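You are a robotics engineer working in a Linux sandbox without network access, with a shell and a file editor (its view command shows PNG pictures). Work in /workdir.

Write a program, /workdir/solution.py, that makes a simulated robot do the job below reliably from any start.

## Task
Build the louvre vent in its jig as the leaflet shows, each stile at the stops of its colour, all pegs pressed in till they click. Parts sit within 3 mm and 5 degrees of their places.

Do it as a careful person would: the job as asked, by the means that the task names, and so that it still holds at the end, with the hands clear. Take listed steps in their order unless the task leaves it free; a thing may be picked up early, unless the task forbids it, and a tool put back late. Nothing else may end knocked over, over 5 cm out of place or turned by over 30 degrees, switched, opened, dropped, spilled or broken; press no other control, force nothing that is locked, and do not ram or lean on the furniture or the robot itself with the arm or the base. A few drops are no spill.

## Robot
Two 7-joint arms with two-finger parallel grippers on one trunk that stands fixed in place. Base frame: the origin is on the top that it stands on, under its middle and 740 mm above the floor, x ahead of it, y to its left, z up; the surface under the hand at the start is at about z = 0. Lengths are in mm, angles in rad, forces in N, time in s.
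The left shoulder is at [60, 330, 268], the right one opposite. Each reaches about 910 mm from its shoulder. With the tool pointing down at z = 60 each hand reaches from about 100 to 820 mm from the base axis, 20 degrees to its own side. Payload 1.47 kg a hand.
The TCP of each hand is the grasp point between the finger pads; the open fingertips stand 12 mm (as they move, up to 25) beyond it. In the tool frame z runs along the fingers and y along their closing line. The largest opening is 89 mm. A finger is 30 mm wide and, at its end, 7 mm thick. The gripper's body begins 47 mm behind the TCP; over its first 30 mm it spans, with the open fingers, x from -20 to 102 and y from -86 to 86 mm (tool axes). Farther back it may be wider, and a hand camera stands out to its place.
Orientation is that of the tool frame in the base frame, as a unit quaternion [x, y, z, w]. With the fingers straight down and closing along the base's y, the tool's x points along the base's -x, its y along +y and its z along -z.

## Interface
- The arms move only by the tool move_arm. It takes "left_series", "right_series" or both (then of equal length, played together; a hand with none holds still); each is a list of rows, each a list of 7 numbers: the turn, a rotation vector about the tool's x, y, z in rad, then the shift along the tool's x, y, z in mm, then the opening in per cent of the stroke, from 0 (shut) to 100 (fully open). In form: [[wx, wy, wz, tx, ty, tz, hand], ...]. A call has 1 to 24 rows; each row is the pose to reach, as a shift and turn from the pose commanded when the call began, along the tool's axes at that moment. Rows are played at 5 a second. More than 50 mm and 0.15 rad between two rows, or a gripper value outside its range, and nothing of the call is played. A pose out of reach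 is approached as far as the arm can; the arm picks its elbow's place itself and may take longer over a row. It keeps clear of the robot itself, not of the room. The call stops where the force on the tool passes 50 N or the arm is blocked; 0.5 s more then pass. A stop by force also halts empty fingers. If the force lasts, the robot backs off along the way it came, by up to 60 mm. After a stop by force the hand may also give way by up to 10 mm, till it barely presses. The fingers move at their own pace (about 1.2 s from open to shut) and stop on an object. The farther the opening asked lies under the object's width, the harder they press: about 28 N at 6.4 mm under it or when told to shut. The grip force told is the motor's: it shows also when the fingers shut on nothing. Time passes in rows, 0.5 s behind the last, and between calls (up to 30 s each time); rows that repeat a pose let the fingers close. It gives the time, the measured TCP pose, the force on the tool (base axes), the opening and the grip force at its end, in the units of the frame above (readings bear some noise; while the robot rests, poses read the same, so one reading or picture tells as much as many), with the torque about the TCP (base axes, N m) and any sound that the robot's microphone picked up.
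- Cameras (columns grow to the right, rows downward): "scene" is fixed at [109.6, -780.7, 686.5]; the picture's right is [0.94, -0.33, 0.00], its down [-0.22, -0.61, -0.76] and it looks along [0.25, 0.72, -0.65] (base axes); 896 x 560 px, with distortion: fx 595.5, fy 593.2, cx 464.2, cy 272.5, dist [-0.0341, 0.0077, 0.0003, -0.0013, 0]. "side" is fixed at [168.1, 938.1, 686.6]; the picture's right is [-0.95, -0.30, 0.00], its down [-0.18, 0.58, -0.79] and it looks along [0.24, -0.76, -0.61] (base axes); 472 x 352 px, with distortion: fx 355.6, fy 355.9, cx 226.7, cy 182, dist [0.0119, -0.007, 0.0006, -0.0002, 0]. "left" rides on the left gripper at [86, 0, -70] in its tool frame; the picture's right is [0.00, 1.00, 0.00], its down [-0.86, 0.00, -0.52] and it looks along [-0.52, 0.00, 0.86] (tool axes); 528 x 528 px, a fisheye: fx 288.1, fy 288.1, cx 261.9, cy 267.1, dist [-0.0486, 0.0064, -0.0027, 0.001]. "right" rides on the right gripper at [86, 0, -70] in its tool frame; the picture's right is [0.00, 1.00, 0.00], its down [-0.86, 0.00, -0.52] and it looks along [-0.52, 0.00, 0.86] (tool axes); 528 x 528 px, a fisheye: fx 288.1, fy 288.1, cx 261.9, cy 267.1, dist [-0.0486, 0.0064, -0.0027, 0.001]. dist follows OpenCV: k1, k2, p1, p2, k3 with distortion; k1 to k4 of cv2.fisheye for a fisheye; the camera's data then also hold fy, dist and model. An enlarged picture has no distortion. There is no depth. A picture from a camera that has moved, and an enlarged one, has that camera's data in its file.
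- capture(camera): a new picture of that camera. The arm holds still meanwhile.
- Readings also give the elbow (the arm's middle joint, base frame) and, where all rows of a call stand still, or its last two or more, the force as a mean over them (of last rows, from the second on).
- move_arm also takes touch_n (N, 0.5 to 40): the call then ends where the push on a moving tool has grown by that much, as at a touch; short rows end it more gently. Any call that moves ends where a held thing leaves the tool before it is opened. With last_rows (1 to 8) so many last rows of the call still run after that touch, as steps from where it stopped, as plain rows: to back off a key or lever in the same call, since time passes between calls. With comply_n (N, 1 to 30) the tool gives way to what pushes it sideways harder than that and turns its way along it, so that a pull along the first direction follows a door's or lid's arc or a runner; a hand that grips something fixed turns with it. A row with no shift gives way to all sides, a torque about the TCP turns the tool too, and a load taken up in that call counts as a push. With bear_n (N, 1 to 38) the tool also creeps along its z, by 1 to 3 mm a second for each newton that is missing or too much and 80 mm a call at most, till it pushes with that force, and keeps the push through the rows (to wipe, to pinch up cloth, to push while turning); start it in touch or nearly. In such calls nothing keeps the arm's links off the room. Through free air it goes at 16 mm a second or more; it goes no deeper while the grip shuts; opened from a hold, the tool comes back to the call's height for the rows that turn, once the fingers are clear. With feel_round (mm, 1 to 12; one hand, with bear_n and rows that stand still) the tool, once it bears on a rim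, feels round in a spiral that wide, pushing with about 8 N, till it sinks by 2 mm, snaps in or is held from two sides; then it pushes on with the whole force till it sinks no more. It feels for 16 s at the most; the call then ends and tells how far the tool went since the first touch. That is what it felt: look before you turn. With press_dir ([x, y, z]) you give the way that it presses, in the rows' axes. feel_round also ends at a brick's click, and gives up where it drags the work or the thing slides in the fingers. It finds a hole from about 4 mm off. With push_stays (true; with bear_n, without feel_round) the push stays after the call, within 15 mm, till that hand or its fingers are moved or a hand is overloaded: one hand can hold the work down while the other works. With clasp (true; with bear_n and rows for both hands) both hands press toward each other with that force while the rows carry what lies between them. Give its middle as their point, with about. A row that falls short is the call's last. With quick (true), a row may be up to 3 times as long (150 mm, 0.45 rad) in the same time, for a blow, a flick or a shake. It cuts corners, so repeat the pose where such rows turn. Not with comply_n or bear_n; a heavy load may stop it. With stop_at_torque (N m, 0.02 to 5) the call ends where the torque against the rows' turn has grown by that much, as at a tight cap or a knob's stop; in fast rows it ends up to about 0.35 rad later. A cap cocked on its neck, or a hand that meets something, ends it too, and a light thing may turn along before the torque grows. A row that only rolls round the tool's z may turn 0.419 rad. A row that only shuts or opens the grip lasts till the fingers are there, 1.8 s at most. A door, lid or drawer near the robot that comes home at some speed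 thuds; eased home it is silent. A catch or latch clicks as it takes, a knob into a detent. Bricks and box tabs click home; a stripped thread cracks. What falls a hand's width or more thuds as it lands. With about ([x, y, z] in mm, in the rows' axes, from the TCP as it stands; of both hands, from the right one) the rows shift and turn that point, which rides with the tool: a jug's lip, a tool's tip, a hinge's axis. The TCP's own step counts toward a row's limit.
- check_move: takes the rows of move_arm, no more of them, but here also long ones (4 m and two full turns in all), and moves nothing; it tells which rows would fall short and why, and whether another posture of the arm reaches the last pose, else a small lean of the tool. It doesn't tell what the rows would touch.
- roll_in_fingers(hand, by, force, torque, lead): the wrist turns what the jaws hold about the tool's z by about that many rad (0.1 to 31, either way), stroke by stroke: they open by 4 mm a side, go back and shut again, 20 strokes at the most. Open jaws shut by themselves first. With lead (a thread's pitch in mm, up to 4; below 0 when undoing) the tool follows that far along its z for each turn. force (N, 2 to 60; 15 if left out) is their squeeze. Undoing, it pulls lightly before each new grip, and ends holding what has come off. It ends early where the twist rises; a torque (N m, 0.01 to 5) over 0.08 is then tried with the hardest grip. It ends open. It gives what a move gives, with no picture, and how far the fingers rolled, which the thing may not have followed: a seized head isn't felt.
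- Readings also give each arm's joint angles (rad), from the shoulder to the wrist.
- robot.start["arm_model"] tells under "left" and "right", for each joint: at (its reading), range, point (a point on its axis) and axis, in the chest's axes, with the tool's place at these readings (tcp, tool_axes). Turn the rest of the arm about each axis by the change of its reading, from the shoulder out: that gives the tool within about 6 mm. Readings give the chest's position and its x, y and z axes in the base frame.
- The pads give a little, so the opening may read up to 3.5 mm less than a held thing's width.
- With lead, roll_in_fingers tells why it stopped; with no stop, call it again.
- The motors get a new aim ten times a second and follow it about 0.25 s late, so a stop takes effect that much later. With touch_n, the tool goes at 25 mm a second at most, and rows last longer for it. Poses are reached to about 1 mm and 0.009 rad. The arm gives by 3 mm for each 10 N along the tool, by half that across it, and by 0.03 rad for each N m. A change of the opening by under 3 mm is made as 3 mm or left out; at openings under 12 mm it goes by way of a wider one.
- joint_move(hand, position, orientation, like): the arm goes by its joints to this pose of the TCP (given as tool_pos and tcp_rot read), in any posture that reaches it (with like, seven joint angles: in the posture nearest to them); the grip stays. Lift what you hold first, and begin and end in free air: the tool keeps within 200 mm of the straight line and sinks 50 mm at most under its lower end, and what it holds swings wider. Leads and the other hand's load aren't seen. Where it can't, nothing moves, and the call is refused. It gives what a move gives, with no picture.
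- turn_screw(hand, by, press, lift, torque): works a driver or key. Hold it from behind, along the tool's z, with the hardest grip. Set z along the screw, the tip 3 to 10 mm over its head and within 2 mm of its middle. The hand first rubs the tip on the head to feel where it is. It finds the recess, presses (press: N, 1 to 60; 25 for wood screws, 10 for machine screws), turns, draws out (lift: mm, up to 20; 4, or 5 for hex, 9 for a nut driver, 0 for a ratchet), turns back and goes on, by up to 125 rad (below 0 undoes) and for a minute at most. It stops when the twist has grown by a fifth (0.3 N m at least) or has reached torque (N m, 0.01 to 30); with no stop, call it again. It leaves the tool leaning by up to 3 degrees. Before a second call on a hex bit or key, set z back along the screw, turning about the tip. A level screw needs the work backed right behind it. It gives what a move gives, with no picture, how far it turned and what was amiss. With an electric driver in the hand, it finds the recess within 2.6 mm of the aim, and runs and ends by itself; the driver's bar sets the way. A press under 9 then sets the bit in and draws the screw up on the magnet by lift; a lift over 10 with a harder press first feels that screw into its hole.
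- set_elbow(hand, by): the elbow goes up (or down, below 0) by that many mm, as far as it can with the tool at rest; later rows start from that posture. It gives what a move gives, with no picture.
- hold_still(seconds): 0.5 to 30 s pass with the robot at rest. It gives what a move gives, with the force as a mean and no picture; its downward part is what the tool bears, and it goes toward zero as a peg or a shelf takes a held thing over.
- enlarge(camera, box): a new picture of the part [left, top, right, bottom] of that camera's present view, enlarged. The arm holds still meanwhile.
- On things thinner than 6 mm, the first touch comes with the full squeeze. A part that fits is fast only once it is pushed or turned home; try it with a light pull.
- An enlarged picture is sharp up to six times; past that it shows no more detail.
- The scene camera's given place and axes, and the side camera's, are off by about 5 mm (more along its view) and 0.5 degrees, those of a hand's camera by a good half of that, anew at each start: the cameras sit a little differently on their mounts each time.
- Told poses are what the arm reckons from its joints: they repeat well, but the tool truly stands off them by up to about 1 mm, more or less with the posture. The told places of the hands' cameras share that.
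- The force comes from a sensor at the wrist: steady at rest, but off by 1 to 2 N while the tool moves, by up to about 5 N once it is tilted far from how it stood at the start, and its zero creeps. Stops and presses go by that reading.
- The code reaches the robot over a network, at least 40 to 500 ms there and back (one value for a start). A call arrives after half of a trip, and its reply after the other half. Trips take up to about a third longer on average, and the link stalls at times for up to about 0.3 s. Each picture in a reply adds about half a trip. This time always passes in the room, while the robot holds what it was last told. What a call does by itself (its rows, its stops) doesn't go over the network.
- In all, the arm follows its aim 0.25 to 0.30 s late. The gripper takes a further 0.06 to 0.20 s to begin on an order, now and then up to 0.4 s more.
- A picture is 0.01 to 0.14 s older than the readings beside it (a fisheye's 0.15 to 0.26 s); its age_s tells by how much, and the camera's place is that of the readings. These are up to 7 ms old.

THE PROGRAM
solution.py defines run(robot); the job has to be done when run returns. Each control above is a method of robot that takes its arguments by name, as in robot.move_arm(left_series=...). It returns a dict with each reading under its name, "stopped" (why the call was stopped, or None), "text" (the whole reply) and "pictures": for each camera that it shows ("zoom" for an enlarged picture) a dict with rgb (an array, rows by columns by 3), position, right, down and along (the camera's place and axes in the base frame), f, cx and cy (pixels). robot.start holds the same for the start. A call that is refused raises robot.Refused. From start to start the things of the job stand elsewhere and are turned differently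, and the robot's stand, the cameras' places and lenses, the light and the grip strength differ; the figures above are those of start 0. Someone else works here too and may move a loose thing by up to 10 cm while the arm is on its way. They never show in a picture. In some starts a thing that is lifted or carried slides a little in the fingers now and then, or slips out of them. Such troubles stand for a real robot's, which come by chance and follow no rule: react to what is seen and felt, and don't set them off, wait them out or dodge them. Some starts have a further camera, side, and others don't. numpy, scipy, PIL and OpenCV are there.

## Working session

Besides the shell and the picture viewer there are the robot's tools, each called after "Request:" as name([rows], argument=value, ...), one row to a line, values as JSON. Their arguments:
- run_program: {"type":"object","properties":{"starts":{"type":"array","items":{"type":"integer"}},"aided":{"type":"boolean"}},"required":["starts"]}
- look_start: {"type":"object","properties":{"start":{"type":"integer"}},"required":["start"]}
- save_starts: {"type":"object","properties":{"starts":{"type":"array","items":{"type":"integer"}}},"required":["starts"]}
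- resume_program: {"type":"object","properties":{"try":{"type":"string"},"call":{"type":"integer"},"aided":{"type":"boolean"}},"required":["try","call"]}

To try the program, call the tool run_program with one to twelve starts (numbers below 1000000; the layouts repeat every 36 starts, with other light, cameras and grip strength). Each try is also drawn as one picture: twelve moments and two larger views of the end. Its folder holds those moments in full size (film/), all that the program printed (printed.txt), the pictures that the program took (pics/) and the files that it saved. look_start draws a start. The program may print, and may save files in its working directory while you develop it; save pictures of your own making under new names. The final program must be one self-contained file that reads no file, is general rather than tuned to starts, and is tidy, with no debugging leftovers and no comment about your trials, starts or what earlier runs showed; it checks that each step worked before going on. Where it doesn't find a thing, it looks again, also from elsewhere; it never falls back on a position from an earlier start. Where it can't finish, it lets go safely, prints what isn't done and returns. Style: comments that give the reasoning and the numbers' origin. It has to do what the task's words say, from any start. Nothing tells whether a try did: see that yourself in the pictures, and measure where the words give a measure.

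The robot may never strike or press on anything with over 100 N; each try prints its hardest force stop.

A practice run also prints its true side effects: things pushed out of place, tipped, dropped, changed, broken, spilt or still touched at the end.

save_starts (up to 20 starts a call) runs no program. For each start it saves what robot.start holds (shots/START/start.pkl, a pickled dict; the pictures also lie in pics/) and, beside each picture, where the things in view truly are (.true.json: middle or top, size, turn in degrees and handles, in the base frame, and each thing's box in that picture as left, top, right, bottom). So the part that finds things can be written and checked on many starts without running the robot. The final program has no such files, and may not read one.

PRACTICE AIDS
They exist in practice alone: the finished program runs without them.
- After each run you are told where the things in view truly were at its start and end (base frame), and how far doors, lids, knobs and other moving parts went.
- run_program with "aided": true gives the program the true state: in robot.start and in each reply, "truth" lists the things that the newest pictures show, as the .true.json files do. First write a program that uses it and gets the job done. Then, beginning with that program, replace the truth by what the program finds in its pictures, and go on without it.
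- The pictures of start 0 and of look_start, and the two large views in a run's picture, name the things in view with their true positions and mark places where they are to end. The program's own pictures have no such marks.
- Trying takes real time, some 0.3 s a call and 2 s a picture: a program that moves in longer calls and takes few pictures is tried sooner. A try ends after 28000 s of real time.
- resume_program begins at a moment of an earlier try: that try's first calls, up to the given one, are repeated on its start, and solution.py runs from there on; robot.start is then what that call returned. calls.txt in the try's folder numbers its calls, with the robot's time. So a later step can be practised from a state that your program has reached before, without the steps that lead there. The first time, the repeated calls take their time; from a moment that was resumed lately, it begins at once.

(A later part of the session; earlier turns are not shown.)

```bash
cd /workdir; ls; wc -l src/*; cat src/e_arm.py
```

```text
build.py
dev
mont.py
pics
runs
shots
solution.py
src
src_016
src_018
src_027
src_030
src_033
src_037
start0
stats.py
    98 src/a_head.py
   339 src/b0_shape.py
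   181 src/c_vision.py
   142 src/d_find.py
   232 src/e_arm.py
   582 src/f_bench.py
   801 src/g_steps.py
    12 src/h_run.py
  2387 total

# ---------------------------------------------------------------------------------------------
# One arm. It takes and gives poses in the jig's frame, once it has been told where that is.
# ---------------------------------------------------------------------------------------------

class Arm:
    WRIST = 220.0       # the wrist lies about this far behind the TCP
    GIVE = np.array([0.15, 0.15, 0.3])      # mm for each newton, along the tool's axes

    def __init__(self, robot, side):
        self.robot, self.side = robot, side
        self.origin, self.mount = np.eye(4), np.eye(4)
        self.clicks = 0
        self.read(robot.start)
        self.aim, self.trust, self.opening = self.told, 1, self.gap
        chest = pose(robot.start["chest position"], np.array(robot.start["chest axes"]).T)
        model = robot.start["arm_model"][side]
        self.told_shoulder = apply(chest, model["point"][1])
        self.told_neighbour = apply(chest, robot.start["arm_model"]["left" if side == "right" else "right"]["point"][1])
        self.sense = float(np.sign(model["axis"][0][2]))        # one arm is the other's mirror image
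        picture = robot.start["pictures"][side]
        self.tint = bench_tint(picture["rgb"])
        self.first_view = self.view_of(picture)
        self.camera = inv(self.told) @ self.first_view.told
        self.load = self.grip = None        # the thing in the fingers, and the tool's pose in it
        self.width = 0.0                    # what the opening read when it was gripped
        self.taken_from = None

    def read(self, reply):
        def reading(name):
            return np.array(reply[f"{self.side}_{name}"], float)

        self.told = pose(reading("tool_pos"), Rotation.from_quat(reading("tcp_rot")).as_matrix())
        self.force, self.gap, self.elbow = reading("force"), float(reading("finger_gap")), reading("elbow")
        self.joints = reading("joint angles")
        self.stopped, self.fell_short = reply["stopped"], "out of reach" in reply["text"]
        self.clicks += any(sound in str(reply.get("heard")) for sound in ("snap", "click"))

    @property
    def tool(self):
        return inv(self.origin) @ self.told

    @property
    def aimed(self):
        return inv(self.origin) @ self.aim

    @property
    def shoulder(self):
        return apply(inv(self.origin), self.told_shoulder)

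    def posture(self, tool):
        """The tool's lean, its yaw, the last joint's twist, and the wrist as seen from the shoulder.

        The last joint ends where the camera points back at the shoulder, so the yaw is counted
        on from the opposite side: a way between two such yaws never passes that end.
        """
        fingers = tool[:3, 2]
        lean = unit(np.cross(-EZ, fingers)) * np.arccos(np.clip(-fingers[2], -1, 1))
        wrist = tool[:3, 3] - self.WRIST * fingers - self.shoulder
        outward = np.arctan2(wrist[1], wrist[0]) - np.pi
        twist = wrap(yaw_of(turn(-lean) @ tool @ DOWN) - outward)
        return lean, outward + twist, twist, wrist

    def cramp(self, tool):
        """By how many mm a pose lies too near the shoulder; below 0 if it does not.

        check_move finds an upright tool in reach from about 190 mm off the shoulder. But once the
        wrist's bending joint (by the arm's model, 247 mm behind the TCP and 76 mm aside) is within
        168 mm of it, the elbow is bent to its end and swings far out. An arm that stands well to
        the jig's right has furniture there.
        """
        fingers = tool[:3, 2]
        behind = tool[:3, 3] - 247 * fingers - self.shoulder
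        joint = behind - 76 * unit(behind - fingers * (fingers @ behind))
        folded = 168 - np.linalg.norm(np.maximum(joint, (-np.inf, -np.inf, 0)))
        return max(172 - np.hypot(*self.posture(tool)[3][:2]), folded if self.hemmed else -np.inf)

    @property
    def hemmed(self):
        return self.shoulder[1] < -200

    def strain(self, tool):
        """How awkward a pose is: 0 in the middle of the arm's ranges, infinite well outside."""
        _, _, twist, wrist = self.posture(tool)
        cramp, far = self.cramp(tool), np.linalg.norm(wrist)
        spot = apply(self.origin, wrist + self.shoulder)[:2]
        near = min(np.linalg.norm(spot - self.told_neighbour[:2]), np.linalg.norm(spot) + 70)
        # check_move finds an upright tool in reach up to about 710 mm off the shoulder. It keeps
        # the wrist some 200 mm from the other shoulder, and 130 from the pole between them.
        if cramp > 0 or far > 745 or abs(twist) > 2.9 or near < 200:
            return np.inf
        return (max(0, 78 + cramp) / 30 + max(0, 38 + cramp) / 10 + max(0, far - 520) / 50
                + max(0, abs(twist) - 2) * 3 + abs(twist) / 10 + max(0, 290 - near) / 20
                + max(0, tool[:3, 2] @ self.outward(tool) - 0.15) * 3)

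    def outward(self, tool):
        return unit((tool[:3, 3] - self.shoulder) * (1, 1, 0))

    def drawn_in(self, tool):
        """The pose with the fingers no longer leaning away from the shoulder. Leaning that way they
        line up with the forearm, and a tool that is led round that line ends with its wrist flipped."""
        outward = self.outward(tool)
        angle = max(0, np.arctan2(tool[:3, 2] @ outward, -tool[2, 2]))
        drawn = pose(tool[:3, 3]) @ turn(np.cross(EZ, outward), angle) @ pose(rotation=tool[:3, :3])
        return drawn if self.strain(drawn) < np.inf else tool

    def blend(self, start, end, part):
        """The pose that part of the way (0 to 1) from start to end."""
        (lean0, yaw0), (lean1, yaw1) = self.posture(start)[:2], self.posture(end)[:2]
        return (pose(start[:3, 3] + part * (end[:3, 3] - start[:3, 3])) @ turn(lean0 + part * (lean1 - lean0))
                @ turn(EZ, yaw0 + part * (yaw1 - yaw0)) @ DOWN)

    def between(self, poses, stride, swing):
        """Poses from the first to the last, by way of the others, at most stride mm and swing rad apart."""
        path = []
        for start, end in zip(poses, poses[1:]):
            (lean0, yaw0), (lean1, yaw1) = self.posture(start)[:2], self.posture(end)[:2]
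            angle = np.hypot(np.linalg.norm(lean1 - lean0) * 1.3, yaw1 - yaw0)
            count = int(np.ceil(max(apart(start, end) / stride, angle / swing, 1)))
            path += [self.blend(start, end, (k + 1) / count) for k in range(count)]
        return path

    def rows(self, path):
        rows, last = [], np.zeros(3)
        for tool in path:
            spin, way = np.split(to_six(inv(self.aimed) @ tool), 2)
            # Past half a turn a rotation vector flips, and the arm would read that as turning back.
            last = min(spin, spin - 2 * np.pi * unit(spin), key=lambda vector: np.linalg.norm(vector - last))
            rows.append([*last.tolist(), *way.tolist(), min(100.0, self.opening / FULL_GAP * 100)])
        return {self.side + "_series": rows}

    def detour(self, start, end):
        """Half way between two poses, but 380 mm from the shoulder: clear of the arm's own foot."""
        hub = self.blend(start, end, 0.5)
        out = hub[:2, 3] - self.shoulder[:2]
        return shift(*(380 * unit(out) - out)) @ hub

    def can_follow(self, poses):
        path = self.between([self.aimed, *poses], 2000, 1.2)
        try:
            return "fall short" not in self.robot.check_move(**self.rows(path))["text"]
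        except self.robot.Refused:
            return False

    def reaches(self, poses):
        """Whether the arm gets to the first pose, straight or round about, and on through the others."""
        return self.can_follow(poses) or self.can_follow([self.detour(self.aimed, poses[0]), *poses])

    def move(self, *poses, opening=None, stride=40.0, **how):
        """Go through the poses. False if a touch, a force or the end of its reach stopped the arm."""
        self.opening = self.opening if opening is None else float(opening)
        path = self.between([self.aimed, *poses], stride, 0.12)
        for first in range(0, len(path), 24):
            part = path[first:first + 24]
            self.read(self.robot.move_arm(**self.rows(part), **how))
            # Rows count from the last aim, which is not told. It is known as long as moves run
            # to their end; after a stop it is guessed from the pose and the force. Each pose
            # reached in free air then refines it: their mean evens out the joints' coarse steps.
            self.aim = self.origin @ part[-1]
            if self.stopped or "bear_n" in how:
                self.aim, self.trust = self.told @ shift(*(-self.GIVE * (self.force @ self.told[:3, :3]))), 0
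            elif self.fell_short or (apart(self.aim, self.told) > 4 and np.linalg.norm(self.force) < 6):
                self.fell_short |= apart(self.aim, self.told) > 8
                self.aim, self.trust = self.told, 0
            elif np.linalg.norm(self.force) < 3 and not how:
                self.trust = min(self.trust + 1, 6)
                self.aim = self.aim @ from_six(to_six(inv(self.aim) @ self.told) / self.trust)
            if self.load and self.gap < self.width - 3:
                raise Gone(f"the {self.load.shape.name} slipped out of the fingers")
            if self.stopped or self.fell_short:
                return False
        return True

    def set_gap(self, opening):
        self.move(self.aimed, opening=opening)

    def raise_elbow(self):
        """Turns of the tool drag the elbow aside and down, until joints come to their ends."""
        wrist = apply(self.told, (0, 0, -self.WRIST)) - self.told_shoulder
        elbow = self.elbow - self.told_shoulder
        if abs(unit(np.cross(EZ, wrist)) @ unit(elbow - unit(wrist) * (unit(wrist) @ elbow))) > (0.25 if self.hemmed else 0.35):
            self.read(self.robot.set_elbow(hand=self.side, by=250))

    def sweep(self, *poses, opening=None):
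        """A long move. A swinging arm leaves its elbow behind, where it may meet the room, so
        the elbow is raised each time the wrist has gone about half a radian round the shoulder,
        and every few rows where room is short."""
        path, part = self.between([self.aimed, *poses], 40, 0.12), []
        for tool in path:
            part.append(tool)
            start, end = self.posture(self.aimed)[3][:2], self.posture(tool)[3][:2]
            swung = np.linalg.norm(end - start) > 0.45 * np.linalg.norm(start)
            if tool is path[-1] or swung or (self.hemmed and len(part) >= (4 if self.cramp(tool) > -60 else 8)):
                before = self.aimed
                if not self.move(*part, opening=opening):
                    if self.stopped:
                        trouble = Trouble(f"the {self.side} hand was stopped on its way: {self.stopped}")
                        self.move(before)
                        self.raise_elbow()
                        raise trouble
                    return
                self.raise_elbow()
                part = []

    @property
    def wound(self):
        """The upper arm has rolled over, or the wrist has flipped. The joints then work near their ends."""
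        return abs(self.joints[2]) > 2 or abs(self.joints[4]) > 1.6 or self.joints[5] < 0

    def unwind(self):
        """Bring the joints to the middle of their ranges, with the tool where it is, high up."""
        _, _, twist, wrist = self.posture(self.tool)
        like = [self.sense * float(np.arctan2(wrist[1], wrist[0])), 0, 0, 2.0, 0, 1.5, self.sense * float(twist)]
        self.read(self.robot.joint_move(hand=self.side, position=self.told[:3, 3].tolist(), like=like,
                                        orientation=Rotation.from_matrix(self.told[:3, :3]).as_quat().tolist()))
        self.aim, self.trust = self.told, 0

    def view_of(self, picture):
        fingers = [(self.tool @ middle, half + 1.0) for middle, half in hand_boxes(self.gap)[:7]]
        return View(picture, inv(self.origin), self.mount, fingers, self.tint)

    def look(self, points=None):
        """A new picture; an enlarged one of the points, if some are given."""
        if points is None:
            return self.view_of(self.robot.capture(camera=self.side)["pictures"][self.side])
        pixels = self.first_view.project(apply(inv(self.tool @ self.camera), points))
        width = self.first_view.rgb.shape[1]
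        half = np.clip(np.ptp(pixels, axis=0).max() / 2 + 15, width / 12, width / 3)
        middle = np.clip((pixels.min(0) + pixels.max(0)) / 2, half + 1, width - half - 1)
        frame = np.round(np.r_[middle - half, middle + half]).astype(int).tolist()
        return self.view_of(self.robot.enlarge(camera=self.side, box=frame)["pictures"]["zoom"])
```

```bash
cd /workdir; cat src/a_head.py; cat src/h_run.py
```

```text
"""Builds the louvre vent in its jig."""
import contextlib
import functools
import itertools
from collections import Counter, namedtuple

import cv2
import numpy as np
from scipy import ndimage, optimize
from scipy.spatial.transform import Rotation

# ---------------------------------------------------------------------------------------------
# Poses: 4 x 4 matrices in mm, in the base frame unless said otherwise
# ---------------------------------------------------------------------------------------------

EX, EY, EZ = np.eye(3)


def pose(position=(0, 0, 0), rotation=np.eye(3)):
    matrix = np.eye(4)
    matrix[:3, :3] = rotation
    matrix[:3, 3] = position
    return matrix


def shift(x=0.0, y=0.0, z=0.0):
    return pose((x, y, z))


def turn(axis, angle=1.0):
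    return pose(rotation=cv2.Rodrigues(np.asarray(axis, float) * angle)[0])


def flat(x, y, z, yaw):
    return shift(x, y, z) @ turn(EZ, yaw)


def inv(matrix):
    return np.linalg.inv(matrix)


def apply(matrix, points):
    return np.asarray(points, float) @ matrix[:3, :3].T + matrix[:3, 3]


def rotvec(matrix):
    return Rotation.from_matrix(matrix[:3, :3]).as_rotvec()


def from_six(six):
    """The pose of a rotation vector and a shift, in the order of a row of move_arm."""
    return shift(*six[3:]) @ turn(six[:3])


def to_six(matrix):
    return np.r_[rotvec(matrix), matrix[:3, 3]]


def yaw_of(matrix):
    return np.arctan2(matrix[1, 0], matrix[0, 0])


def wrap(angle):
    return (angle + np.pi) % (2 * np.pi) - np.pi


def unit(vector):
    return vector / np.maximum(np.linalg.norm(vector, axis=-1, keepdims=True), 1e-9)


def apart(a, b):
    return np.linalg.norm(a[:3, 3] - b[:3, 3])


def angle_apart(a, b):
    return np.linalg.norm(rotvec(inv(a) @ b))


def distinct(poses):
    """The poses without those that only repeat the one before."""
    return poses[:1] + [b for a, b in zip(poses, poses[1:]) if not np.allclose(a, b, atol=0.02)]


DOWN = turn(EY, np.pi)          # the tool with its fingers down and its camera toward -x
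HALF_TURN = turn(EZ, np.pi)


class Trouble(Exception):
    """A step did not work."""


class Stuck(Exception):
    """There is nothing left to try."""


class Gone(Trouble):
    """A thing was moved, or it fell. That is no fault of the arm or the grip that was chosen."""



def run(robot):
    job = Job(robot)
    try:
        for name, step in job.steps():
            job.attempt(name, step)
        print("The vent is built.")
    except Stuck as trouble:
        print(f"Not done: '{name}' and all steps after it, because {trouble}.")
    finally:
        job.finish()
```

```bash
cd /workdir; sed -n 1,300p src/f_bench.py
```

```text
# ---------------------------------------------------------------------------------------------
# The bench: what stands on it, and how a hand gets about without touching it
# ---------------------------------------------------------------------------------------------

class Thing:
    def __init__(self, shape, place, fixed=False):
        self.shape, self.place = shape, place
        self.fixed = fixed      # part of the room, or already in its place in the vent
        self.clicked = False
        self.views = []         # of a thing that rests at an unknown height and tilt: where it was found

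    @property
    def middle(self):
        return apply(self.place, self.shape.middle)

    @property
    def top(self):
        """The level of the face that is up; at its middle, if the thing is tilted."""
        return self.middle[2] + ((self.shape.body(1e4) - self.shape.middle) @ upward(self.place)).max()

    @property
    def standing(self):
        return self.place[2, 2] > 0.9

    @property
    def faces(self):
        """The faces by which a long part can be lifted, the most upward first. A slat that
        stands or slants may be in a slot or in its grooves, and only comes out by its edge."""
        if self.shape is SLAT and self.place[2, 2] > 0.6:
            return [EZ]
        faces = sorted((EY, -EY, EZ, -EZ), key=lambda face: -self.place[2, :3] @ face)
        return [face for face in faces if self.place[2, :3] @ face > 0.45]

    def solids(self, grow=0.0):
        return self.shape.solids(self.place, grow)


# How a thing can rest: its pose but for x, y and yaw, the height of its top, and the share of its
# edges that a true find shows (look-alikes stay below it).
Rest = namedtuple("Rest", "pose top share")
RESTS = {
    RED_STILE: [Rest(np.eye(4), 40, 0.6)],
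    BLUE_STILE: [Rest(np.eye(4), 40, 0.6)],
    RAIL: [Rest(np.eye(4), 40, 0.62)],
    SLAT: [Rest(shift(z=30), 52, 0.55)],
    BLOCK: [Rest(np.eye(4), BLOCK_TOP, 0.6)],
    BEAD: [Rest(np.eye(4), 12, 0.65)],
    CORNER_PEG: [Rest(shift(z=5) @ turn(EY, np.pi / 2) @ shift(z=-27), 5, 0.68)],
    BUTTON_PEG: [Rest(shift(7, 0, 7.85) @ turn(EY, np.radians(79)) @ shift(z=-26), 6, 0.52),    # on tip and head
                 Rest(shift(7, 0, 8) @ turn(EY, np.pi / 2) @ shift(z=-26), 8, 0.52)],           # on its head's side
}


def rolled(shape, half_height, quarters):
    return Rest(shift(z=half_height) @ turn(EX, quarters * np.pi / 2) @ shift(z=-shape.middle[2]), 2 * half_height, 0.58)


FALLEN = {shape: rests[:1] for shape, rests in RESTS.items()}       # how it can rest after a fall
FALLEN[SLAT] = [rolled(SLAT, 4, 1), Rest(shift(z=18), 40, 0.58)]
FALLEN[RAIL] += [rolled(RAIL, 15, 1), rolled(RAIL, 20, 2)]
for stile in (RED_STILE, BLUE_STILE):
    FALLEN[stile] += [rolled(stile, 16, 1), rolled(stile, 16, -1), rolled(stile, 20, 2)]
for peg in (CORNER_PEG, BUTTON_PEG):        # one that slips out upright may land on its flat tip
    FALLEN[peg].append(Rest(np.eye(4), peg.length, 0.58))
LEVELS = (0, PLATE, 24, 38, FRAME_TOP, FRAME_TOP + 12)      # tops that a part may fall on
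SURE = 0.8      # the mark of a fallen thing that is plainly seen; look-alikes stay well below it
KIT = {RED_STILE: 1, BLUE_STILE: 1, RAIL: 2, SLAT: 5, BLOCK: 1, BEAD: 2, CORNER_PEG: 4, BUTTON_PEG: 4}


def in_axes_of(place, turns, shifts):
    """A spread that is given about and along the bench's axes, in the axes of a thing."""
    mix = place[:3, :3].T ** 2
    return np.sqrt(np.r_[mix @ np.square(turns), mix @ np.square(shifts)])


class Bench:
    def __init__(self, robot):
        self.both = [Arm(robot, side) for side in ("right", "left")]
        self.arms = self.both           # those that can work at the jig
        self.back = np.inf              # the hands keep in front of this x
        self.active = None
        self.things = []

    def all(self, shape, fixed=None):
        return [thing for thing in self.things if thing.shape is shape and fixed in (None, thing.fixed)]

    def solids(self, *but, seen=np.eye(4)):
        """The boxes of all things but some, for what they hide. seen is where the jig appears."""
        return [(seen @ middle, half) for thing in self.things if thing not in but and thing.shape is not POST
                for middle, half in thing.solids(-0.25)]

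    # ----- Getting about

    def room(self, tool, gap, but=None, load=()):
        """How far the hand, and the boxes that it carries, stay from all other things."""
        boxes = [*hand_boxes(gap), *load]
        middles = np.array([(tool @ middle)[:3, 3] for middle, _ in boxes])
        spans = np.array([np.abs((tool @ middle)[:3, :3]) @ half for middle, half in boxes])
        heights = (middles - spans)[:, 2]
        # The fingers may come down to the bench itself, within its error and that of what they are to take.
        if heights[:4].min() < min(0, but.shape.lowest(but.place) if but else 0) - 1:
            return heights.min()
        room = min(60, heights[4:].min(), self.back - (middles + spans)[:, 0].max())
        for thing in self.things:
            if thing is not but and np.linalg.norm(thing.place[:3, 3] - tool[:3, 3]) < thing.shape.radius + 330:
                centre = apply(inv(tool), thing.place[:3, 3])[None]
                near = [one for one in (load if thing.shape is POST else boxes)
                        if distances(centre, [one])[0] < thing.shape.radius + room]
                if near:
                    room = min(room, distances(apply(inv(tool) @ thing.place, thing.shape.skin), near).min())
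                if near and room < 12:      # a finger's corner may point between the skin's points
                    room = min(room, distances(apply(tool, finger_corners(gap)), thing.solids()).min())
        return room

    def peg_routes(self, arm, goal, load):
        """A peg that slips out must neither fall between the slats nor roll far. So it is carried
        round the vent, not over it, and as low as things allow."""
        def tip(tool):
            return (tool @ inv(arm.grip))[:3, 3]

        parts, lines = np.linspace(0, 1, 20), []
        ring = [(x, y) for x in (-140, 140) for y in (-165, 165, tip(goal)[1])]
        for vias in itertools.chain(*(itertools.permutations(ring, count) for count in range(3))):
            corners = np.array([tip(arm.aimed)[:2], *vias, tip(goal)[:2]])
            marks = np.r_[0, np.cumsum(np.linalg.norm(np.diff(corners, axis=0), axis=1))]
            line = np.array([np.interp(parts * marks[-1], marks, values) for values in corners.T]).T
            over_vent = ramp((np.abs(line) - (107, 132)).max(1), 25, -25).mean()
            lines.append((marks[-1] * (1 + 6 * over_vent), len(lines), line))
        turning = [arm.blend(arm.drawn_in(arm.aimed), arm.drawn_in(goal), part) for part in parts]
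        for _, _, line in sorted(lines)[:3]:
            level = [pose((*spot, 0) - tip(tool)) @ tool for spot, tool in zip(line, turning)]
            heights = [next((z for z in range(25, 200, 15) if self.room(shift(z=z) @ tool, arm.gap, arm.load, load) >= 20),
                            np.inf) for tool in level]
            if max(heights) < np.inf:
                way = [shift(z=z) @ tool for z, tool in zip(ndimage.maximum_filter1d(heights, 3), level)]
                if max(map(arm.strain, way)) < np.inf:
                    yield way + [goal]

    def routes(self, arm, goal, gap):
        """Ways up, across and down: first the low ones that keep 25 mm from everything, then the freest."""
        load = arm.load.shape.solids(inv(arm.grip)) if arm.load else ()
        start, tight = arm.aimed, []
        short = apart(start, goal) < 150 and angle_apart(start, goal) < 0.3
        if apart(start, goal) < 12 and angle_apart(start, goal) < 0.1:
            yield [goal]
        if arm.load and isinstance(arm.load.shape, Peg):
            yield from self.peg_routes(arm, goal, load)
        for height, round_about in itertools.product((110, 140, 170, 230, 340), (False, True)):
            up, down = (shift(z=max(0, height - end[2, 3])) @ end for end in (start, goal))
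            across = (up, down) if short else (arm.drawn_in(up), arm.drawn_in(down))
            way = distinct([up, across[0], *[arm.detour(*across)] * round_about, across[1], down])
            steps = arm.between(way, 35, 0.3)[:-1]
            room = min([self.room(tool, gap, arm.load, load) for tool in steps], default=60)
            cramped = any(arm.cramp(tool) > 0 for tool in steps)
            way = distinct([start, *way, goal])[1:] or [goal]
            if room >= 25 and not cramped:
                yield way
            else:
                tight.append((min(room, 25) - 10 * cramped, -len(tight), way))
        tight.sort(reverse=True)
        yield from (way for room, _, way in tight if room >= min(8, tight[0][0]))

    def travel(self, arm, goal, opening=None):
        self.use(arm)
        for _ in range(3):
            routes = self.routes(arm, goal, max(arm.gap, opening or 0))
            first = next(routes)
            way = next(filter(arm.can_follow, itertools.chain([first], routes)), first)
            arm.sweep(*way, goal, opening=opening)      # the last pose twice, to come to rest
            arm.raise_elbow()
            if apart(arm.tool, goal) < 2.5 and angle_apart(arm.tool, goal) < 0.03:
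                return
            if arm.wound:
                self.freshen(arm)
        raise Trouble(f"the {arm.side} hand fell short of its aim")

    def park(self, arm):
        """Out to the arm's own side, 330 mm up: higher than the leaflets, clear of the other arm."""
        bearing = 1.0 if arm.side == "left" else -1.0
        goal = inv(arm.origin) @ flat(*arm.told_shoulder[:2], 330, bearing) @ shift(330) @ HALF_TURN @ DOWN
        for again in range(3):
            if apart(arm.tool, goal) > 20:
                if again and arm.wound:     # the last joint may be at its end, far from where it should be
                    beyond = arm.joints[6] - np.clip(arm.joints[6], -2.2, 2.2)
                    arm.move(shift(z=40) @ arm.aimed @ turn(EZ, arm.sense * beyond))
                routes = self.routes(arm, goal, arm.gap)
                first = next(routes)
                arm.sweep(*next(filter(arm.can_follow, itertools.chain([first], routes)), first))
                arm.raise_elbow()

    def freshen(self, arm):
        """Untangle an arm's joints where there is room for it."""
        self.use(arm)
        self.park(arm)
        if arm.tool[2, 3] > 250:
            arm.unwind()

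    def use(self, arm):
        """One arm works at a time."""
        if arm is not self.active:
            for other in self.both:
                if other is not arm:
                    self.park(other)
            self.active = arm

    def view_pose(self, arm, point, distance, yaw, slant):
        """The camera looks at the point from that far, slant rad off the plumb line."""
        tool = turn(EZ, yaw) @ turn(EY, np.arctan2(-arm.camera[0, 2], arm.camera[2, 2]) - slant) @ DOWN
        return pose(point - distance * (tool @ arm.camera)[:3, 2] - (tool @ arm.camera)[:3, 3]) @ tool

    def look_over(self, point, height):
        """Bring a camera over a point, or as near to that as a hand gets. Returns its arm, or None."""
        options = []
        for arm, yaw, back in itertools.product(self.arms, np.arange(12) * np.pi / 6, (0, 70, 140, 210)):
            spot = point[:2] + back * unit(arm.shoulder[:2] + (380, 0) - point[:2])
            # The hand hides what lies far toward the fingers, so the point is kept 12 degrees
            # from the camera's plumb line.
            tool = flat(*spot, height + CAMERA_AT[2], yaw) @ shift(CAMERA_AT[0] - 0.2 * height) @ DOWN
            cost = arm.strain(tool) + back / 25 + 2.5 * (arm is not self.active) + angle_apart(arm.tool, tool) / 4
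            options.append((cost, len(options), arm, tool))
        for cost, _, arm, tool in sorted(options):
            if cost < np.inf and self.room(tool, FULL_GAP) > 25:
                self.use(arm)
                if arm.reaches([tool]):
                    with contextlib.suppress(Trouble):      # a view from short of it will do
                        self.travel(arm, tool, FULL_GAP)
                    return arm
        return None

    # ----- The jig, and each camera's calibration on it

    def jig_views(self):
        """The pictures from the start, then new ones from high up, near and far from each shoulder."""
        for arm in self.arms:
            yield arm.first_view
        for arm, (x, y) in itertools.product(self.arms, ((340, -200), (340, 100), (480, -100))):
            side = 1 if arm.side == "left" else -1
            self.travel(arm, flat(*(arm.shoulder[:2] + (x, y * side)), 380, np.pi) @ DOWN, FULL_GAP)
            yield arm.look()

    def find_jig(self):
        """From here on, all poses are in the jig's frame."""
        for view in self.jig_views():
            plan = Plan(view, view.eye + 100 * view.frame[:3, 2], 420, PLATE, 2.0)
            for guess in itertools.islice(plan.search(JIG, np.eye(4), 0.04), 2):
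                guess = max(guess, guess @ HALF_TURN, key=lambda place: plan.looks_like(JIG, place, np.mean))
                place, share = fit([view], JIG, guess, [0.005, 0.005, 0.04, 5, 5, 4], 5)
                if share > 0.55 and plan.looks_like(JIG, place, np.mean) > 0.3:
                    origin = flat(*place[:2, 3], 0, yaw_of(place))
                    for arm in self.arms:
                        arm.origin = origin
                    feet = [(0, 0)] + [arm.told_shoulder[:2] for arm in self.arms]
                    self.things = [Thing(JIG, np.eye(4), True)]
                    self.things += [Thing(POST, inv(origin) @ shift(*foot), True) for foot in feet]
                    return
        raise Trouble("the jig was not found")

    def find_leaflet(self):
        """It is the one tall thing near the work. Until it is found, the hands stay above it."""
        for spot in ((60, 0), (100, -150), (100, 150)):
            arm = self.look_over(np.array(spot, float), 420)
            if arm is None:
                continue
            view = arm.look()
            plan = Plan(view, (150, spot[1]), 400, 0, 3.0)
            for guess in itertools.islice(plan.search(LEAFLET, np.eye(4), 0.03), 3):
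                place, share = fit([view], LEAFLET, guess, [0.002, 0.03, 0.04, 20, 20, 1], 18)
                if share > 0.78:
                    self.things.append(Thing(LEAFLET, place, True))
                    self.back = place[0, 3] + LEAFLET_FOOT      # a wall stands somewhere behind it
                    return
        raise Trouble("the leaflet was not found")

    def calibrate(self, arm):
        """The camera's true place on the hand, and the jig's in this arm's reckoning.

        The jig is measured from several sides and slants. Only the right camera place makes all
        these measurements agree. False if the arm does not get to enough of these views.
        """
        outward = np.arctan2(*-arm.shoulder[1::-1]) + np.pi
        cameras, jigs = [], []
        for twist, slant in ((1.7, 0.15), (1.7, 0.85), (0, 0.55), (0, 0.1), (-1.7, 0.15), (-1.7, 0.85)):
            tools = [self.view_pose(arm, PLATE * EZ + np.r_[out * unit(-arm.shoulder[:2]), 0], 270, outward + twist, slant)
                     for out in (0, 50, -50, 100)]
            tool = min(tools, key=arm.strain)
            if arm.strain(tool) == np.inf or self.room(tool, FULL_GAP) < 25:
                continue
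            self.use(arm)
            if not arm.reaches([tool]):
                continue
            self.travel(arm, tool, FULL_GAP)
            view, others = arm.look(), self.solids(*self.all(JIG))
            place, _ = fit([view], JIG, np.eye(4), [0.02] * 3 + [8] * 3, 10, others)
            place, share = fit([view], JIG, place, [0.02] * 3 + [8] * 3, 2, others)
            if share > 0.45:
                cameras.append(view.told)
                jigs.append(inv(view.frame) @ place)
        if len(jigs) < 4:
            return False
```

```bash
cd /workdir; sed -n 300,582p src/f_bench.py
```

```text
            return False

        def misses(twelve):
            mount, origin = from_six(twelve[:6]), arm.origin @ from_six(twelve[6:])
            errors = [to_six(inv(origin) @ camera @ mount @ jig) / ([0.002] * 3 + [0.4] * 3)
                      for camera, jig in zip(cameras, jigs)]
            return np.concatenate([*errors, twelve[:6] / ([0.006] * 3 + [4] * 3)])

        twelve = np.zeros(12)
        for loss in ("soft_l1", "cauchy"):      # the second all but ignores a view that was misread
            twelve = optimize.least_squares(misses, twelve, x_scale=([0.01] * 3 + [1] * 3) * 2, loss=loss, f_scale=2).x
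        arm.mount, arm.origin = from_six(twelve[:6]), arm.origin @ from_six(twelve[6:])
        note("calib", arm.side, len(jigs), twelve[:3] * 1000, twelve[3:6], twelve[6:9] * 1000, twelve[9:], np.abs(misses(np.r_[twelve[:6], np.zeros(6)]))[:-6].reshape(-1, 6).max(1))
        return True

    # ----- The loose parts

    def guesses_for(self, view, thing):
        """Poses near a resting thing's own to start fits from, since a fit may catch a wrong edge."""
        shape = thing.shape
        if not isinstance(shape, Peg):
            return [thing.place @ shift(x, y) for x, y in ((0, 0), (0, 3.5), (0, -3.5), (6, 0), (-6, 0), (0, 7), (0, -7))]
        if thing.standing or thing.views:
            return [thing.place @ shift(x, y) for x, y in itertools.product((0, 2.5, -2.5), repeat=2)]
        # A lying peg rolls, and its shadow is as dark as itself: it is searched for anew.
        plan, middle = Plan(view, thing.middle, 1.1 * shape.length, thing.middle[2], 0.6), shift(z=shape.length / 2)
        finds = []
        for rest in RESTS[shape]:
            places = itertools.islice(plan.search(shape, rest.pose, 0.07), 4)
            finds += [place @ middle for place in places if apart(place @ middle, thing.place @ middle) < 15][:1]
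        if shape is CORNER_PEG:     # its two ends look much alike
            finds += [place @ turn(EX, np.pi) for place in finds]
        return [place @ shift(y=aside) @ turn(EX, swing) @ inv(middle)
                for aside in (0, 1.3, -1.3, 2.6, -2.6) for swing in (0, 0.08, -0.08) for place in finds] or [thing.place]

    def measure(self, view, thing, reach, widely=False, but=None):
        """Fit a resting thing anew. Returns its pose and the share of its edges that were found."""
        spin = min(0.1, reach / thing.shape.radius)
        in_hole = isinstance(thing.shape, Peg) and thing.standing
        tilt, rise = (0.1, 6) if thing.views else (0.05, 2) if in_hole else (0.01, 1)
        spread = in_axes_of(thing.place, (tilt, tilt, spin), (reach, reach, rise))
        if thing.shape is SLAT and thing.standing and not thing.views:
            spread[[0, 1, 5]] = 0.06, 0, 0.4 * reach        # its slot in the rack lets it lean, but holds it level
        guesses = self.guesses_for(view, thing) if widely else [thing.place]
        views = [view] + [other for other in thing.views if other is not view]
        return best_fit(views, thing.shape, guesses, spread, reach, self.solids(thing, but))

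    def overlaps(self, shape, place, depth=1.5):
        """The things that this one would be sunk into, with its skin or with its very core."""
        skin, core = apply(place, shape.skin), np.array([middle[:3, 3] for middle, _ in shape.solids(place)])
        return [thing for thing in self.things if (thing.shape, shape) != (RACK, SLAT)
                and ((distances(skin, thing.solids()) < -depth).mean() > 0.03 or distances(core, thing.solids()).min() < -1)]

    def look_at(self, arm, thing):
        if isinstance(thing.shape, Peg):
            return arm.look(apply(thing.place, thing.shape.body(1e4) * 1.3))
        return arm.look()

    def search(self, arm, view, shape, centre, radius):
        """Add to the known things what the view shows of this shape."""
        small = isinstance(shape, Peg)
        for rest in RESTS[shape]:
            plan, known = Plan(view, centre, radius, rest.top, 1.25 if small else 2.0), self.solids()
            guesses = (Thing(shape, guess) for guess in plan.search(shape, rest.pose, 0.13 if small else 0.04))
            guesses = (thing for thing in itertools.islice(guesses, 60)
                       if not hidden(np.array([[*thing.middle[:2], rest.top]]), view.eye, known)[0])
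            finds = []
            for thing in itertools.islice(guesses, KIT[shape] + 4):
                thing.place, share = self.measure(view, thing, 2.0 if small else 5.0)
                looks = plan.looks_like(shape, thing.place)
                in_sight = view.sees(apply(thing.place, shape.skin)).mean()
                note("cand", shape.name, thing.middle, share, looks, in_sight) if share > 0.4 and looks > 0.1 else 0
                if share > (0.42 if small else rest.share) and looks > 0.25 and in_sight > 0.85 and thing.middle[0] < self.back:
                    finds.append((share + looks / 4, len(finds), thing))
            for _, _, thing in sorted(finds, reverse=True):
                if len(self.all(shape)) == KIT[shape] or self.overlaps(shape, thing.place):
                    continue
                if small:
                    # A peg is only some 30 pixels long, and shadows pass for one. Enlarged, they don't.
                    close = self.look_at(arm, thing)
                    thing.place, share = self.measure(close, thing, 1.5, widely=True)
                    note("close", thing.middle, share)
                    show(close, [thing], "close")
                    if share < rest.share or self.overlaps(shape, thing.place):
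                        continue
                self.things.append(thing)

    def fallen_guesses(self, view, shape, centre):
        """The likeliest poses for each way in which the shape can rest, at each level."""
        small, known = isinstance(shape, Peg), [(middle, half + 2) for middle, half in self.solids()]
        for rest, level in itertools.product(FALLEN[shape], LEVELS):
            plan = Plan(view, centre, 150 + shape.radius, level + rest.top, 1.25 if small else 2.0)
            places = itertools.islice(plan.search(shape, shift(z=level) @ rest.pose, 0.13 if small else 0.04), 30)
            yield from itertools.islice((place for place in places if not hidden(
                np.array([[*apply(place, shape.middle)[:2], plan.z + 3]]), view.eye, known)[0]),
                1 + KIT[shape] - len(self.all(shape)))

    def settle(self, thing):
        """Fit a long thing to all its views: one view leaves open how high it lies and how it is
        tilted. So it is lifted and swung about its top, again and again while that helps."""
        share, others = 0.0, self.solids()
        rolls = (0.4, 0.8) if thing.shape is SLAT else (0.4,)
        for _ in range(4):
            ray, along = unit(thing.middle - thing.views[-1].eye), thing.place[:3, 0]
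            top = pose((*thing.middle[:2], thing.top))
            swings = [0.15 * np.cross(EZ, along), *np.outer(rolls, along)]
            guesses = [pose(far * ray) @ top @ turn(swing) @ inv(top) @ thing.place
                       for swing in [0 * along, *swings, *np.negative(swings)] for far in (0, 9, -9)]
            spread = in_axes_of(thing.place, (0.2, 0.2, 0.06), (6, 6, 10))
            thing.place = best_fit(thing.views, thing.shape, guesses, spread, 6.0, others)[0]
            before, (thing.place, share) = share, fit(thing.views, thing.shape, thing.place, spread, 3.0, others)
            if not max(before + 0.03, 0.3) < share < 0.75:
                break

    def known_edges(self, view):
        """The edges of all known things in a view: their points, pixels, tangents, and how well they show."""
        edges = [(np.zeros((0, 3)), np.zeros((0, 2)), np.zeros((0, 2)), np.zeros(0))]
        for thing in self.things:
            points, pixels, tangents, scale, _ = drawn_edges(view, thing.shape, thing.place, self.solids(thing))
            edges.append((apply(thing.place, points), pixels, tangents, edge_marks(view, pixels, tangents, scale)))
        return [np.concatenate(column) for column in zip(*edges)]

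    def own_share(self, view, thing, known):
        """The share of a find's edges that show. Edges that belong to known things count for
        little. Those that show where it should hide them count against it, as do ends out of sight."""
        points, known_pixels, known_tangents, known_marks = known
        _, pixels, tangents, scale, lengthwise = drawn_edges(view, thing.shape, thing.place, self.solids(thing))
        marks = edge_marks(view, pixels, tangents, np.maximum(0.25 * scale, 1.0))
        ways = (known_pixels - pixels[:, None]) / scale[:, None, None]
        along, across = (np.abs(np.einsum("ikc,ic->ik", ways, axis)) for axis in (tangents, tangents[:, ::-1] * (1, -1)))
        borrowed = ((across < 1.3) & (along < 2.5) & (np.abs(tangents @ known_tangents.T) > 0.97)).any(1)
        through = known_marks[hidden(points, view.eye, thing.solids(-1.5))]
        share = share_of(np.where(borrowed, np.minimum(marks, 0.35), marks), lengthwise)
        share *= 1 - 0.4 * overshoot(view, thing.shape, thing.place, self.solids(thing))
        unseen = 1 - view.sees(apply(thing.place, thing.shape.body(1e4))).mean()
        return share - 0.6 * np.maximum(through - 0.3, 0).sum() / (len(through) + 8) - 0.4 * unseen

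    def search_fallen(self, arm, views, shape, centre, hints):
        """What may have come to rest anywhere near centre, on its side or on other things, each
        with a mark. hints are poses in a seat or a slot that it may have dropped into."""
        small, view, rough = isinstance(shape, Peg), views[-1], []
        known = [self.known_edges(one) for one in views]
        hints = [hint for hint in hints if view.sees(hint[None, :3, 3])[0]]
        for guess in hints + list(self.fallen_guesses(view, shape, centre)):
            thing = Thing(shape, guess)
            thing.views = [view]
            thing.place, share = self.measure(view, thing, 2.0 if small else 6.0)
            if share > 0.25 and self.could_rest(thing, hints, 12):
                rough.append((self.own_share(view, thing, known[-1]) + self.colour_mark(view, thing) / 3, len(rough), thing))
        finds, tried = [], []
        for _, _, thing in sorted(rough, reverse=True):
            corners = apply(thing.place, shape.body(1e4))
            if len(tried) == 8 or any(np.linalg.norm(corners[:, None] - other, axis=2).min(1).max() < 5 for other in tried):
                continue
            tried.append(corners)
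            if small:
                thing.views = [self.look_at(arm, thing)]
                thing.place, _ = self.measure(thing.views[0], thing, 1.5, widely=True)
                share = self.own_share(thing.views[0], thing, self.known_edges(thing.views[0]))
            else:
                thing.views = list(views)
                self.settle(thing)
                share = np.mean([self.own_share(one, thing, edges) for one, edges in zip(views, known)])
            looks = self.colour_mark(view, thing)
            note("fallen", shape.name, to_six(thing.place), share, looks, self.could_rest(thing, hints, 3.5), self.would_topple(thing))
            if share > 0.35 and looks > 0.2 and self.could_rest(thing, hints, 3.5):
                finds.append((share + looks / 5 - 0.15 * self.would_topple(thing), thing))
        return finds

    def colour_mark(self, view, thing):
        if isinstance(thing.shape, Peg) and thing.standing:
            return 0.5      # its colours do not show from above
        plan = Plan(view, thing.middle, thing.shape.radius + 40, thing.top, 1.25 if isinstance(thing.shape, Peg) else 2.0)
        # Only its tag tells one stile from the other, so none of its colours may be amiss.
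        return plan.looks_like(thing.shape, thing.place, min if thing.standing and not thing.shape.symmetric else np.mean)

    def could_rest(self, thing, hints, slack):
        """Whether the thing is borne by something and sunk into nothing, within slack mm."""
        points, sunk = apply(thing.place, thing.shape.skin), self.overlaps(thing.shape, thing.place, slack)
        if any(apart(thing.place, hint) < 8 and abs(thing.place[:3, 2] @ hint[:3, 2]) > 0.97 for hint in hints):
            # Holes and grooves are not left out of the boxes, so a part in its seat overlaps them.
            return not any(other.shape is thing.shape for other in sunk)
        lowest = points[:, 2].min()
        return not sunk and lowest > -slack and min(lowest, distances(points, self.solids()).min()) < slack

    def would_topple(self, thing):
        """Whether the thing's middle lies clearly outside the points that may bear it."""
        points = apply(thing.place, thing.shape.skin)
        heights = np.minimum(points[:, 2], distances(points, self.solids(thing)))
        feet = points[heights < max(heights.min(), 0) + 3.5, :2].astype(np.float32)
        return cv2.pointPolygonTest(cv2.convexHull(feet), thing.middle[:2].tolist(), True) < -4

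    def search_block(self):
        """Which pegs stand in the block's holes."""
        for block in self.all(BLOCK):
            arm = self.look_over(block.middle, 210)
            view = arm.look(np.vstack([apply(shift(z=z) @ block.place, BLOCK.body(1e4)) for z in (0, 38)]))
            block.place = max((self.measure(view, Thing(BLOCK, block.place @ spin), 4.0, but=block) for spin in (np.eye(4), HALF_TURN)),
                              key=lambda result: result[1])[0]
            top = np.median(view.brightness(apply(block.place, [(x, 0, BLOCK_TOP) for x in BLOCK_HOLES])))
            for x, y in itertools.product(BLOCK_HOLES, (18, -18)):
                foot = block.place @ shift(x, y, BLOCK_FLOOR)
                # A pale peg fills its hole with light; a black one shows by its outline.
                light = np.median(view.brightness(apply(foot, lattice(box(-2, 2, -2, 2, 12, 12), 2)))) / top
                share = fit([view], BUTTON_PEG, foot, [0.03, 0.03, 0, 0.7, 0.7, 0.7], 1.5, block.solids(-0.25))[1]
                shape = CORNER_PEG if y > 0 and light > 0.45 else BUTTON_PEG if share > 0.5 else None
                note("hole", x, y, light, share)
                if shape in self.missing(KIT) and self.overlaps(shape, foot) in ([], [block]):
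                    self.things.append(Thing(shape, foot))

    def missing(self, shapes):
        return [shape for shape in shapes if len(self.all(shape)) < KIT[shape]]

    def survey(self, shapes, near, height, looks):
        """Look over a point, then over the bench round it, until nothing of these shapes is missing."""
        grid = np.array(list(itertools.product((-120, 60, 240), (-440, -250, 0, 250, 440))), float)
        near = np.array(near[:2], float)
        spots = sorted((spot for spot in grid if np.linalg.norm(spot - near) > 60),
                       key=lambda spot: np.linalg.norm(spot - near))
        for spot in [near, *spots][:looks]:
            if not self.missing(shapes):
                break
            arm = self.look_over(spot, height)
            view = arm and arm.look()
            for shape in self.missing(shapes) if arm else ():
                self.search(arm, view, shape, spot, 1.1 * height)

    def find_again(self, lost, hints):
        """Look for a thing that was moved or fell: from above its last place, then from round about."""
        shape, count, small = lost.shape, len(self.all(lost.shape)), isinstance(lost.shape, Peg)
        if small and lost.standing and distances(lost.place[None, :3, 3], [
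                one for block in self.all(BLOCK) for one in block.solids()])[0] < 0:
            # It stood in the block, which may have been moved with all that stands in it.
            self.things = [thing for thing in self.things if thing.shape is not BLOCK
                           and (thing.fixed or not isinstance(thing.shape, Peg) or not thing.standing)]
            self.survey([BLOCK], lost.middle, 300, 5)
            self.search_block()
        views, finds = [], []
        for aside in ((-60, 50), (20, -30), (-70, -110), (70, 110), (-130, 60), (90, -120)):
            if len(self.all(shape)) > count or any(mark > SURE for mark, _ in finds):
                break
            centre = max([(0.6, lost), *finds], key=lambda find: find[0])[1].middle
            arm = self.look_over(centre[:2] + aside, 270)
            if not arm:
                continue
            view = arm.look()
            views = [*views[-1:], view]
            # Whatever moved this thing may have moved its neighbours.
            for thing in [thing for thing in self.things if not thing.fixed and apart(thing.place, lost.place) < 160]:
                if (not (isinstance(thing.shape, Peg) and thing.standing) and thing.shape is not BLOCK
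                        and view.sees(apply(thing.place, thing.shape.skin)).all()
                        and not self.confirm(arm, thing, 3.0, widely=not isinstance(thing.shape, Peg), view=view)):
                    self.things.remove(thing)
                    count -= thing.shape is shape
            for other in self.missing(KIT):
                if other is not shape or small:
                    self.search(arm, view, other, lost.middle, 300)
            # A long part's height takes two views to tell; a peg's shows by its size when enlarged.
            if len(self.all(shape)) <= count and (len(views) > 1 or small):
                finds += self.search_fallen(arm, views, shape, centre, hints)
        if small and len(self.all(shape)) <= count and not any(mark > SURE for mark, _ in finds):
            self.survey([shape], lost.middle, 300, 16)      # it may have rolled a long way
        for mark, thing in sorted(finds, key=lambda find: -find[0]):
            # More than one is missing where the rack was moved; then all of them show equally well.
            if (shape in self.missing(KIT) and (mark > SURE or len(self.all(shape)) <= count)
                    and not any(other.shape is shape for other in self.overlaps(shape, thing.place))):
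                self.things.append(thing)
                show(thing.views[-1], [thing], "fallen")

    def confirm(self, arm, thing, reach, widely=False, view=None, least=0.5):
        """Measure a resting thing from where the hand is. False if it is not there any more."""
        if view is None or isinstance(thing.shape, Peg):
            view = self.look_at(arm, thing)
        place, share = self.measure(view, thing, reach, widely)
        if thing.views:     # they help to place it, but only the new view tells that it is still there
            share = fit([view], thing.shape, place, np.zeros(6), reach, self.solids(thing))[1]
        note("confirm", thing.shape.name, arm.side, share, to_six(inv(thing.place) @ place))
        show(view, [Thing(thing.shape, place)], "take")
        # A pale peg hardly stands out from its block, nor a fallen part from the vent.
        if share > min(least, 0.3 if thing.shape is CORNER_PEG and thing.standing else 0.4 if thing.views else 1):
            thing.place = place
            return True
        return False
```

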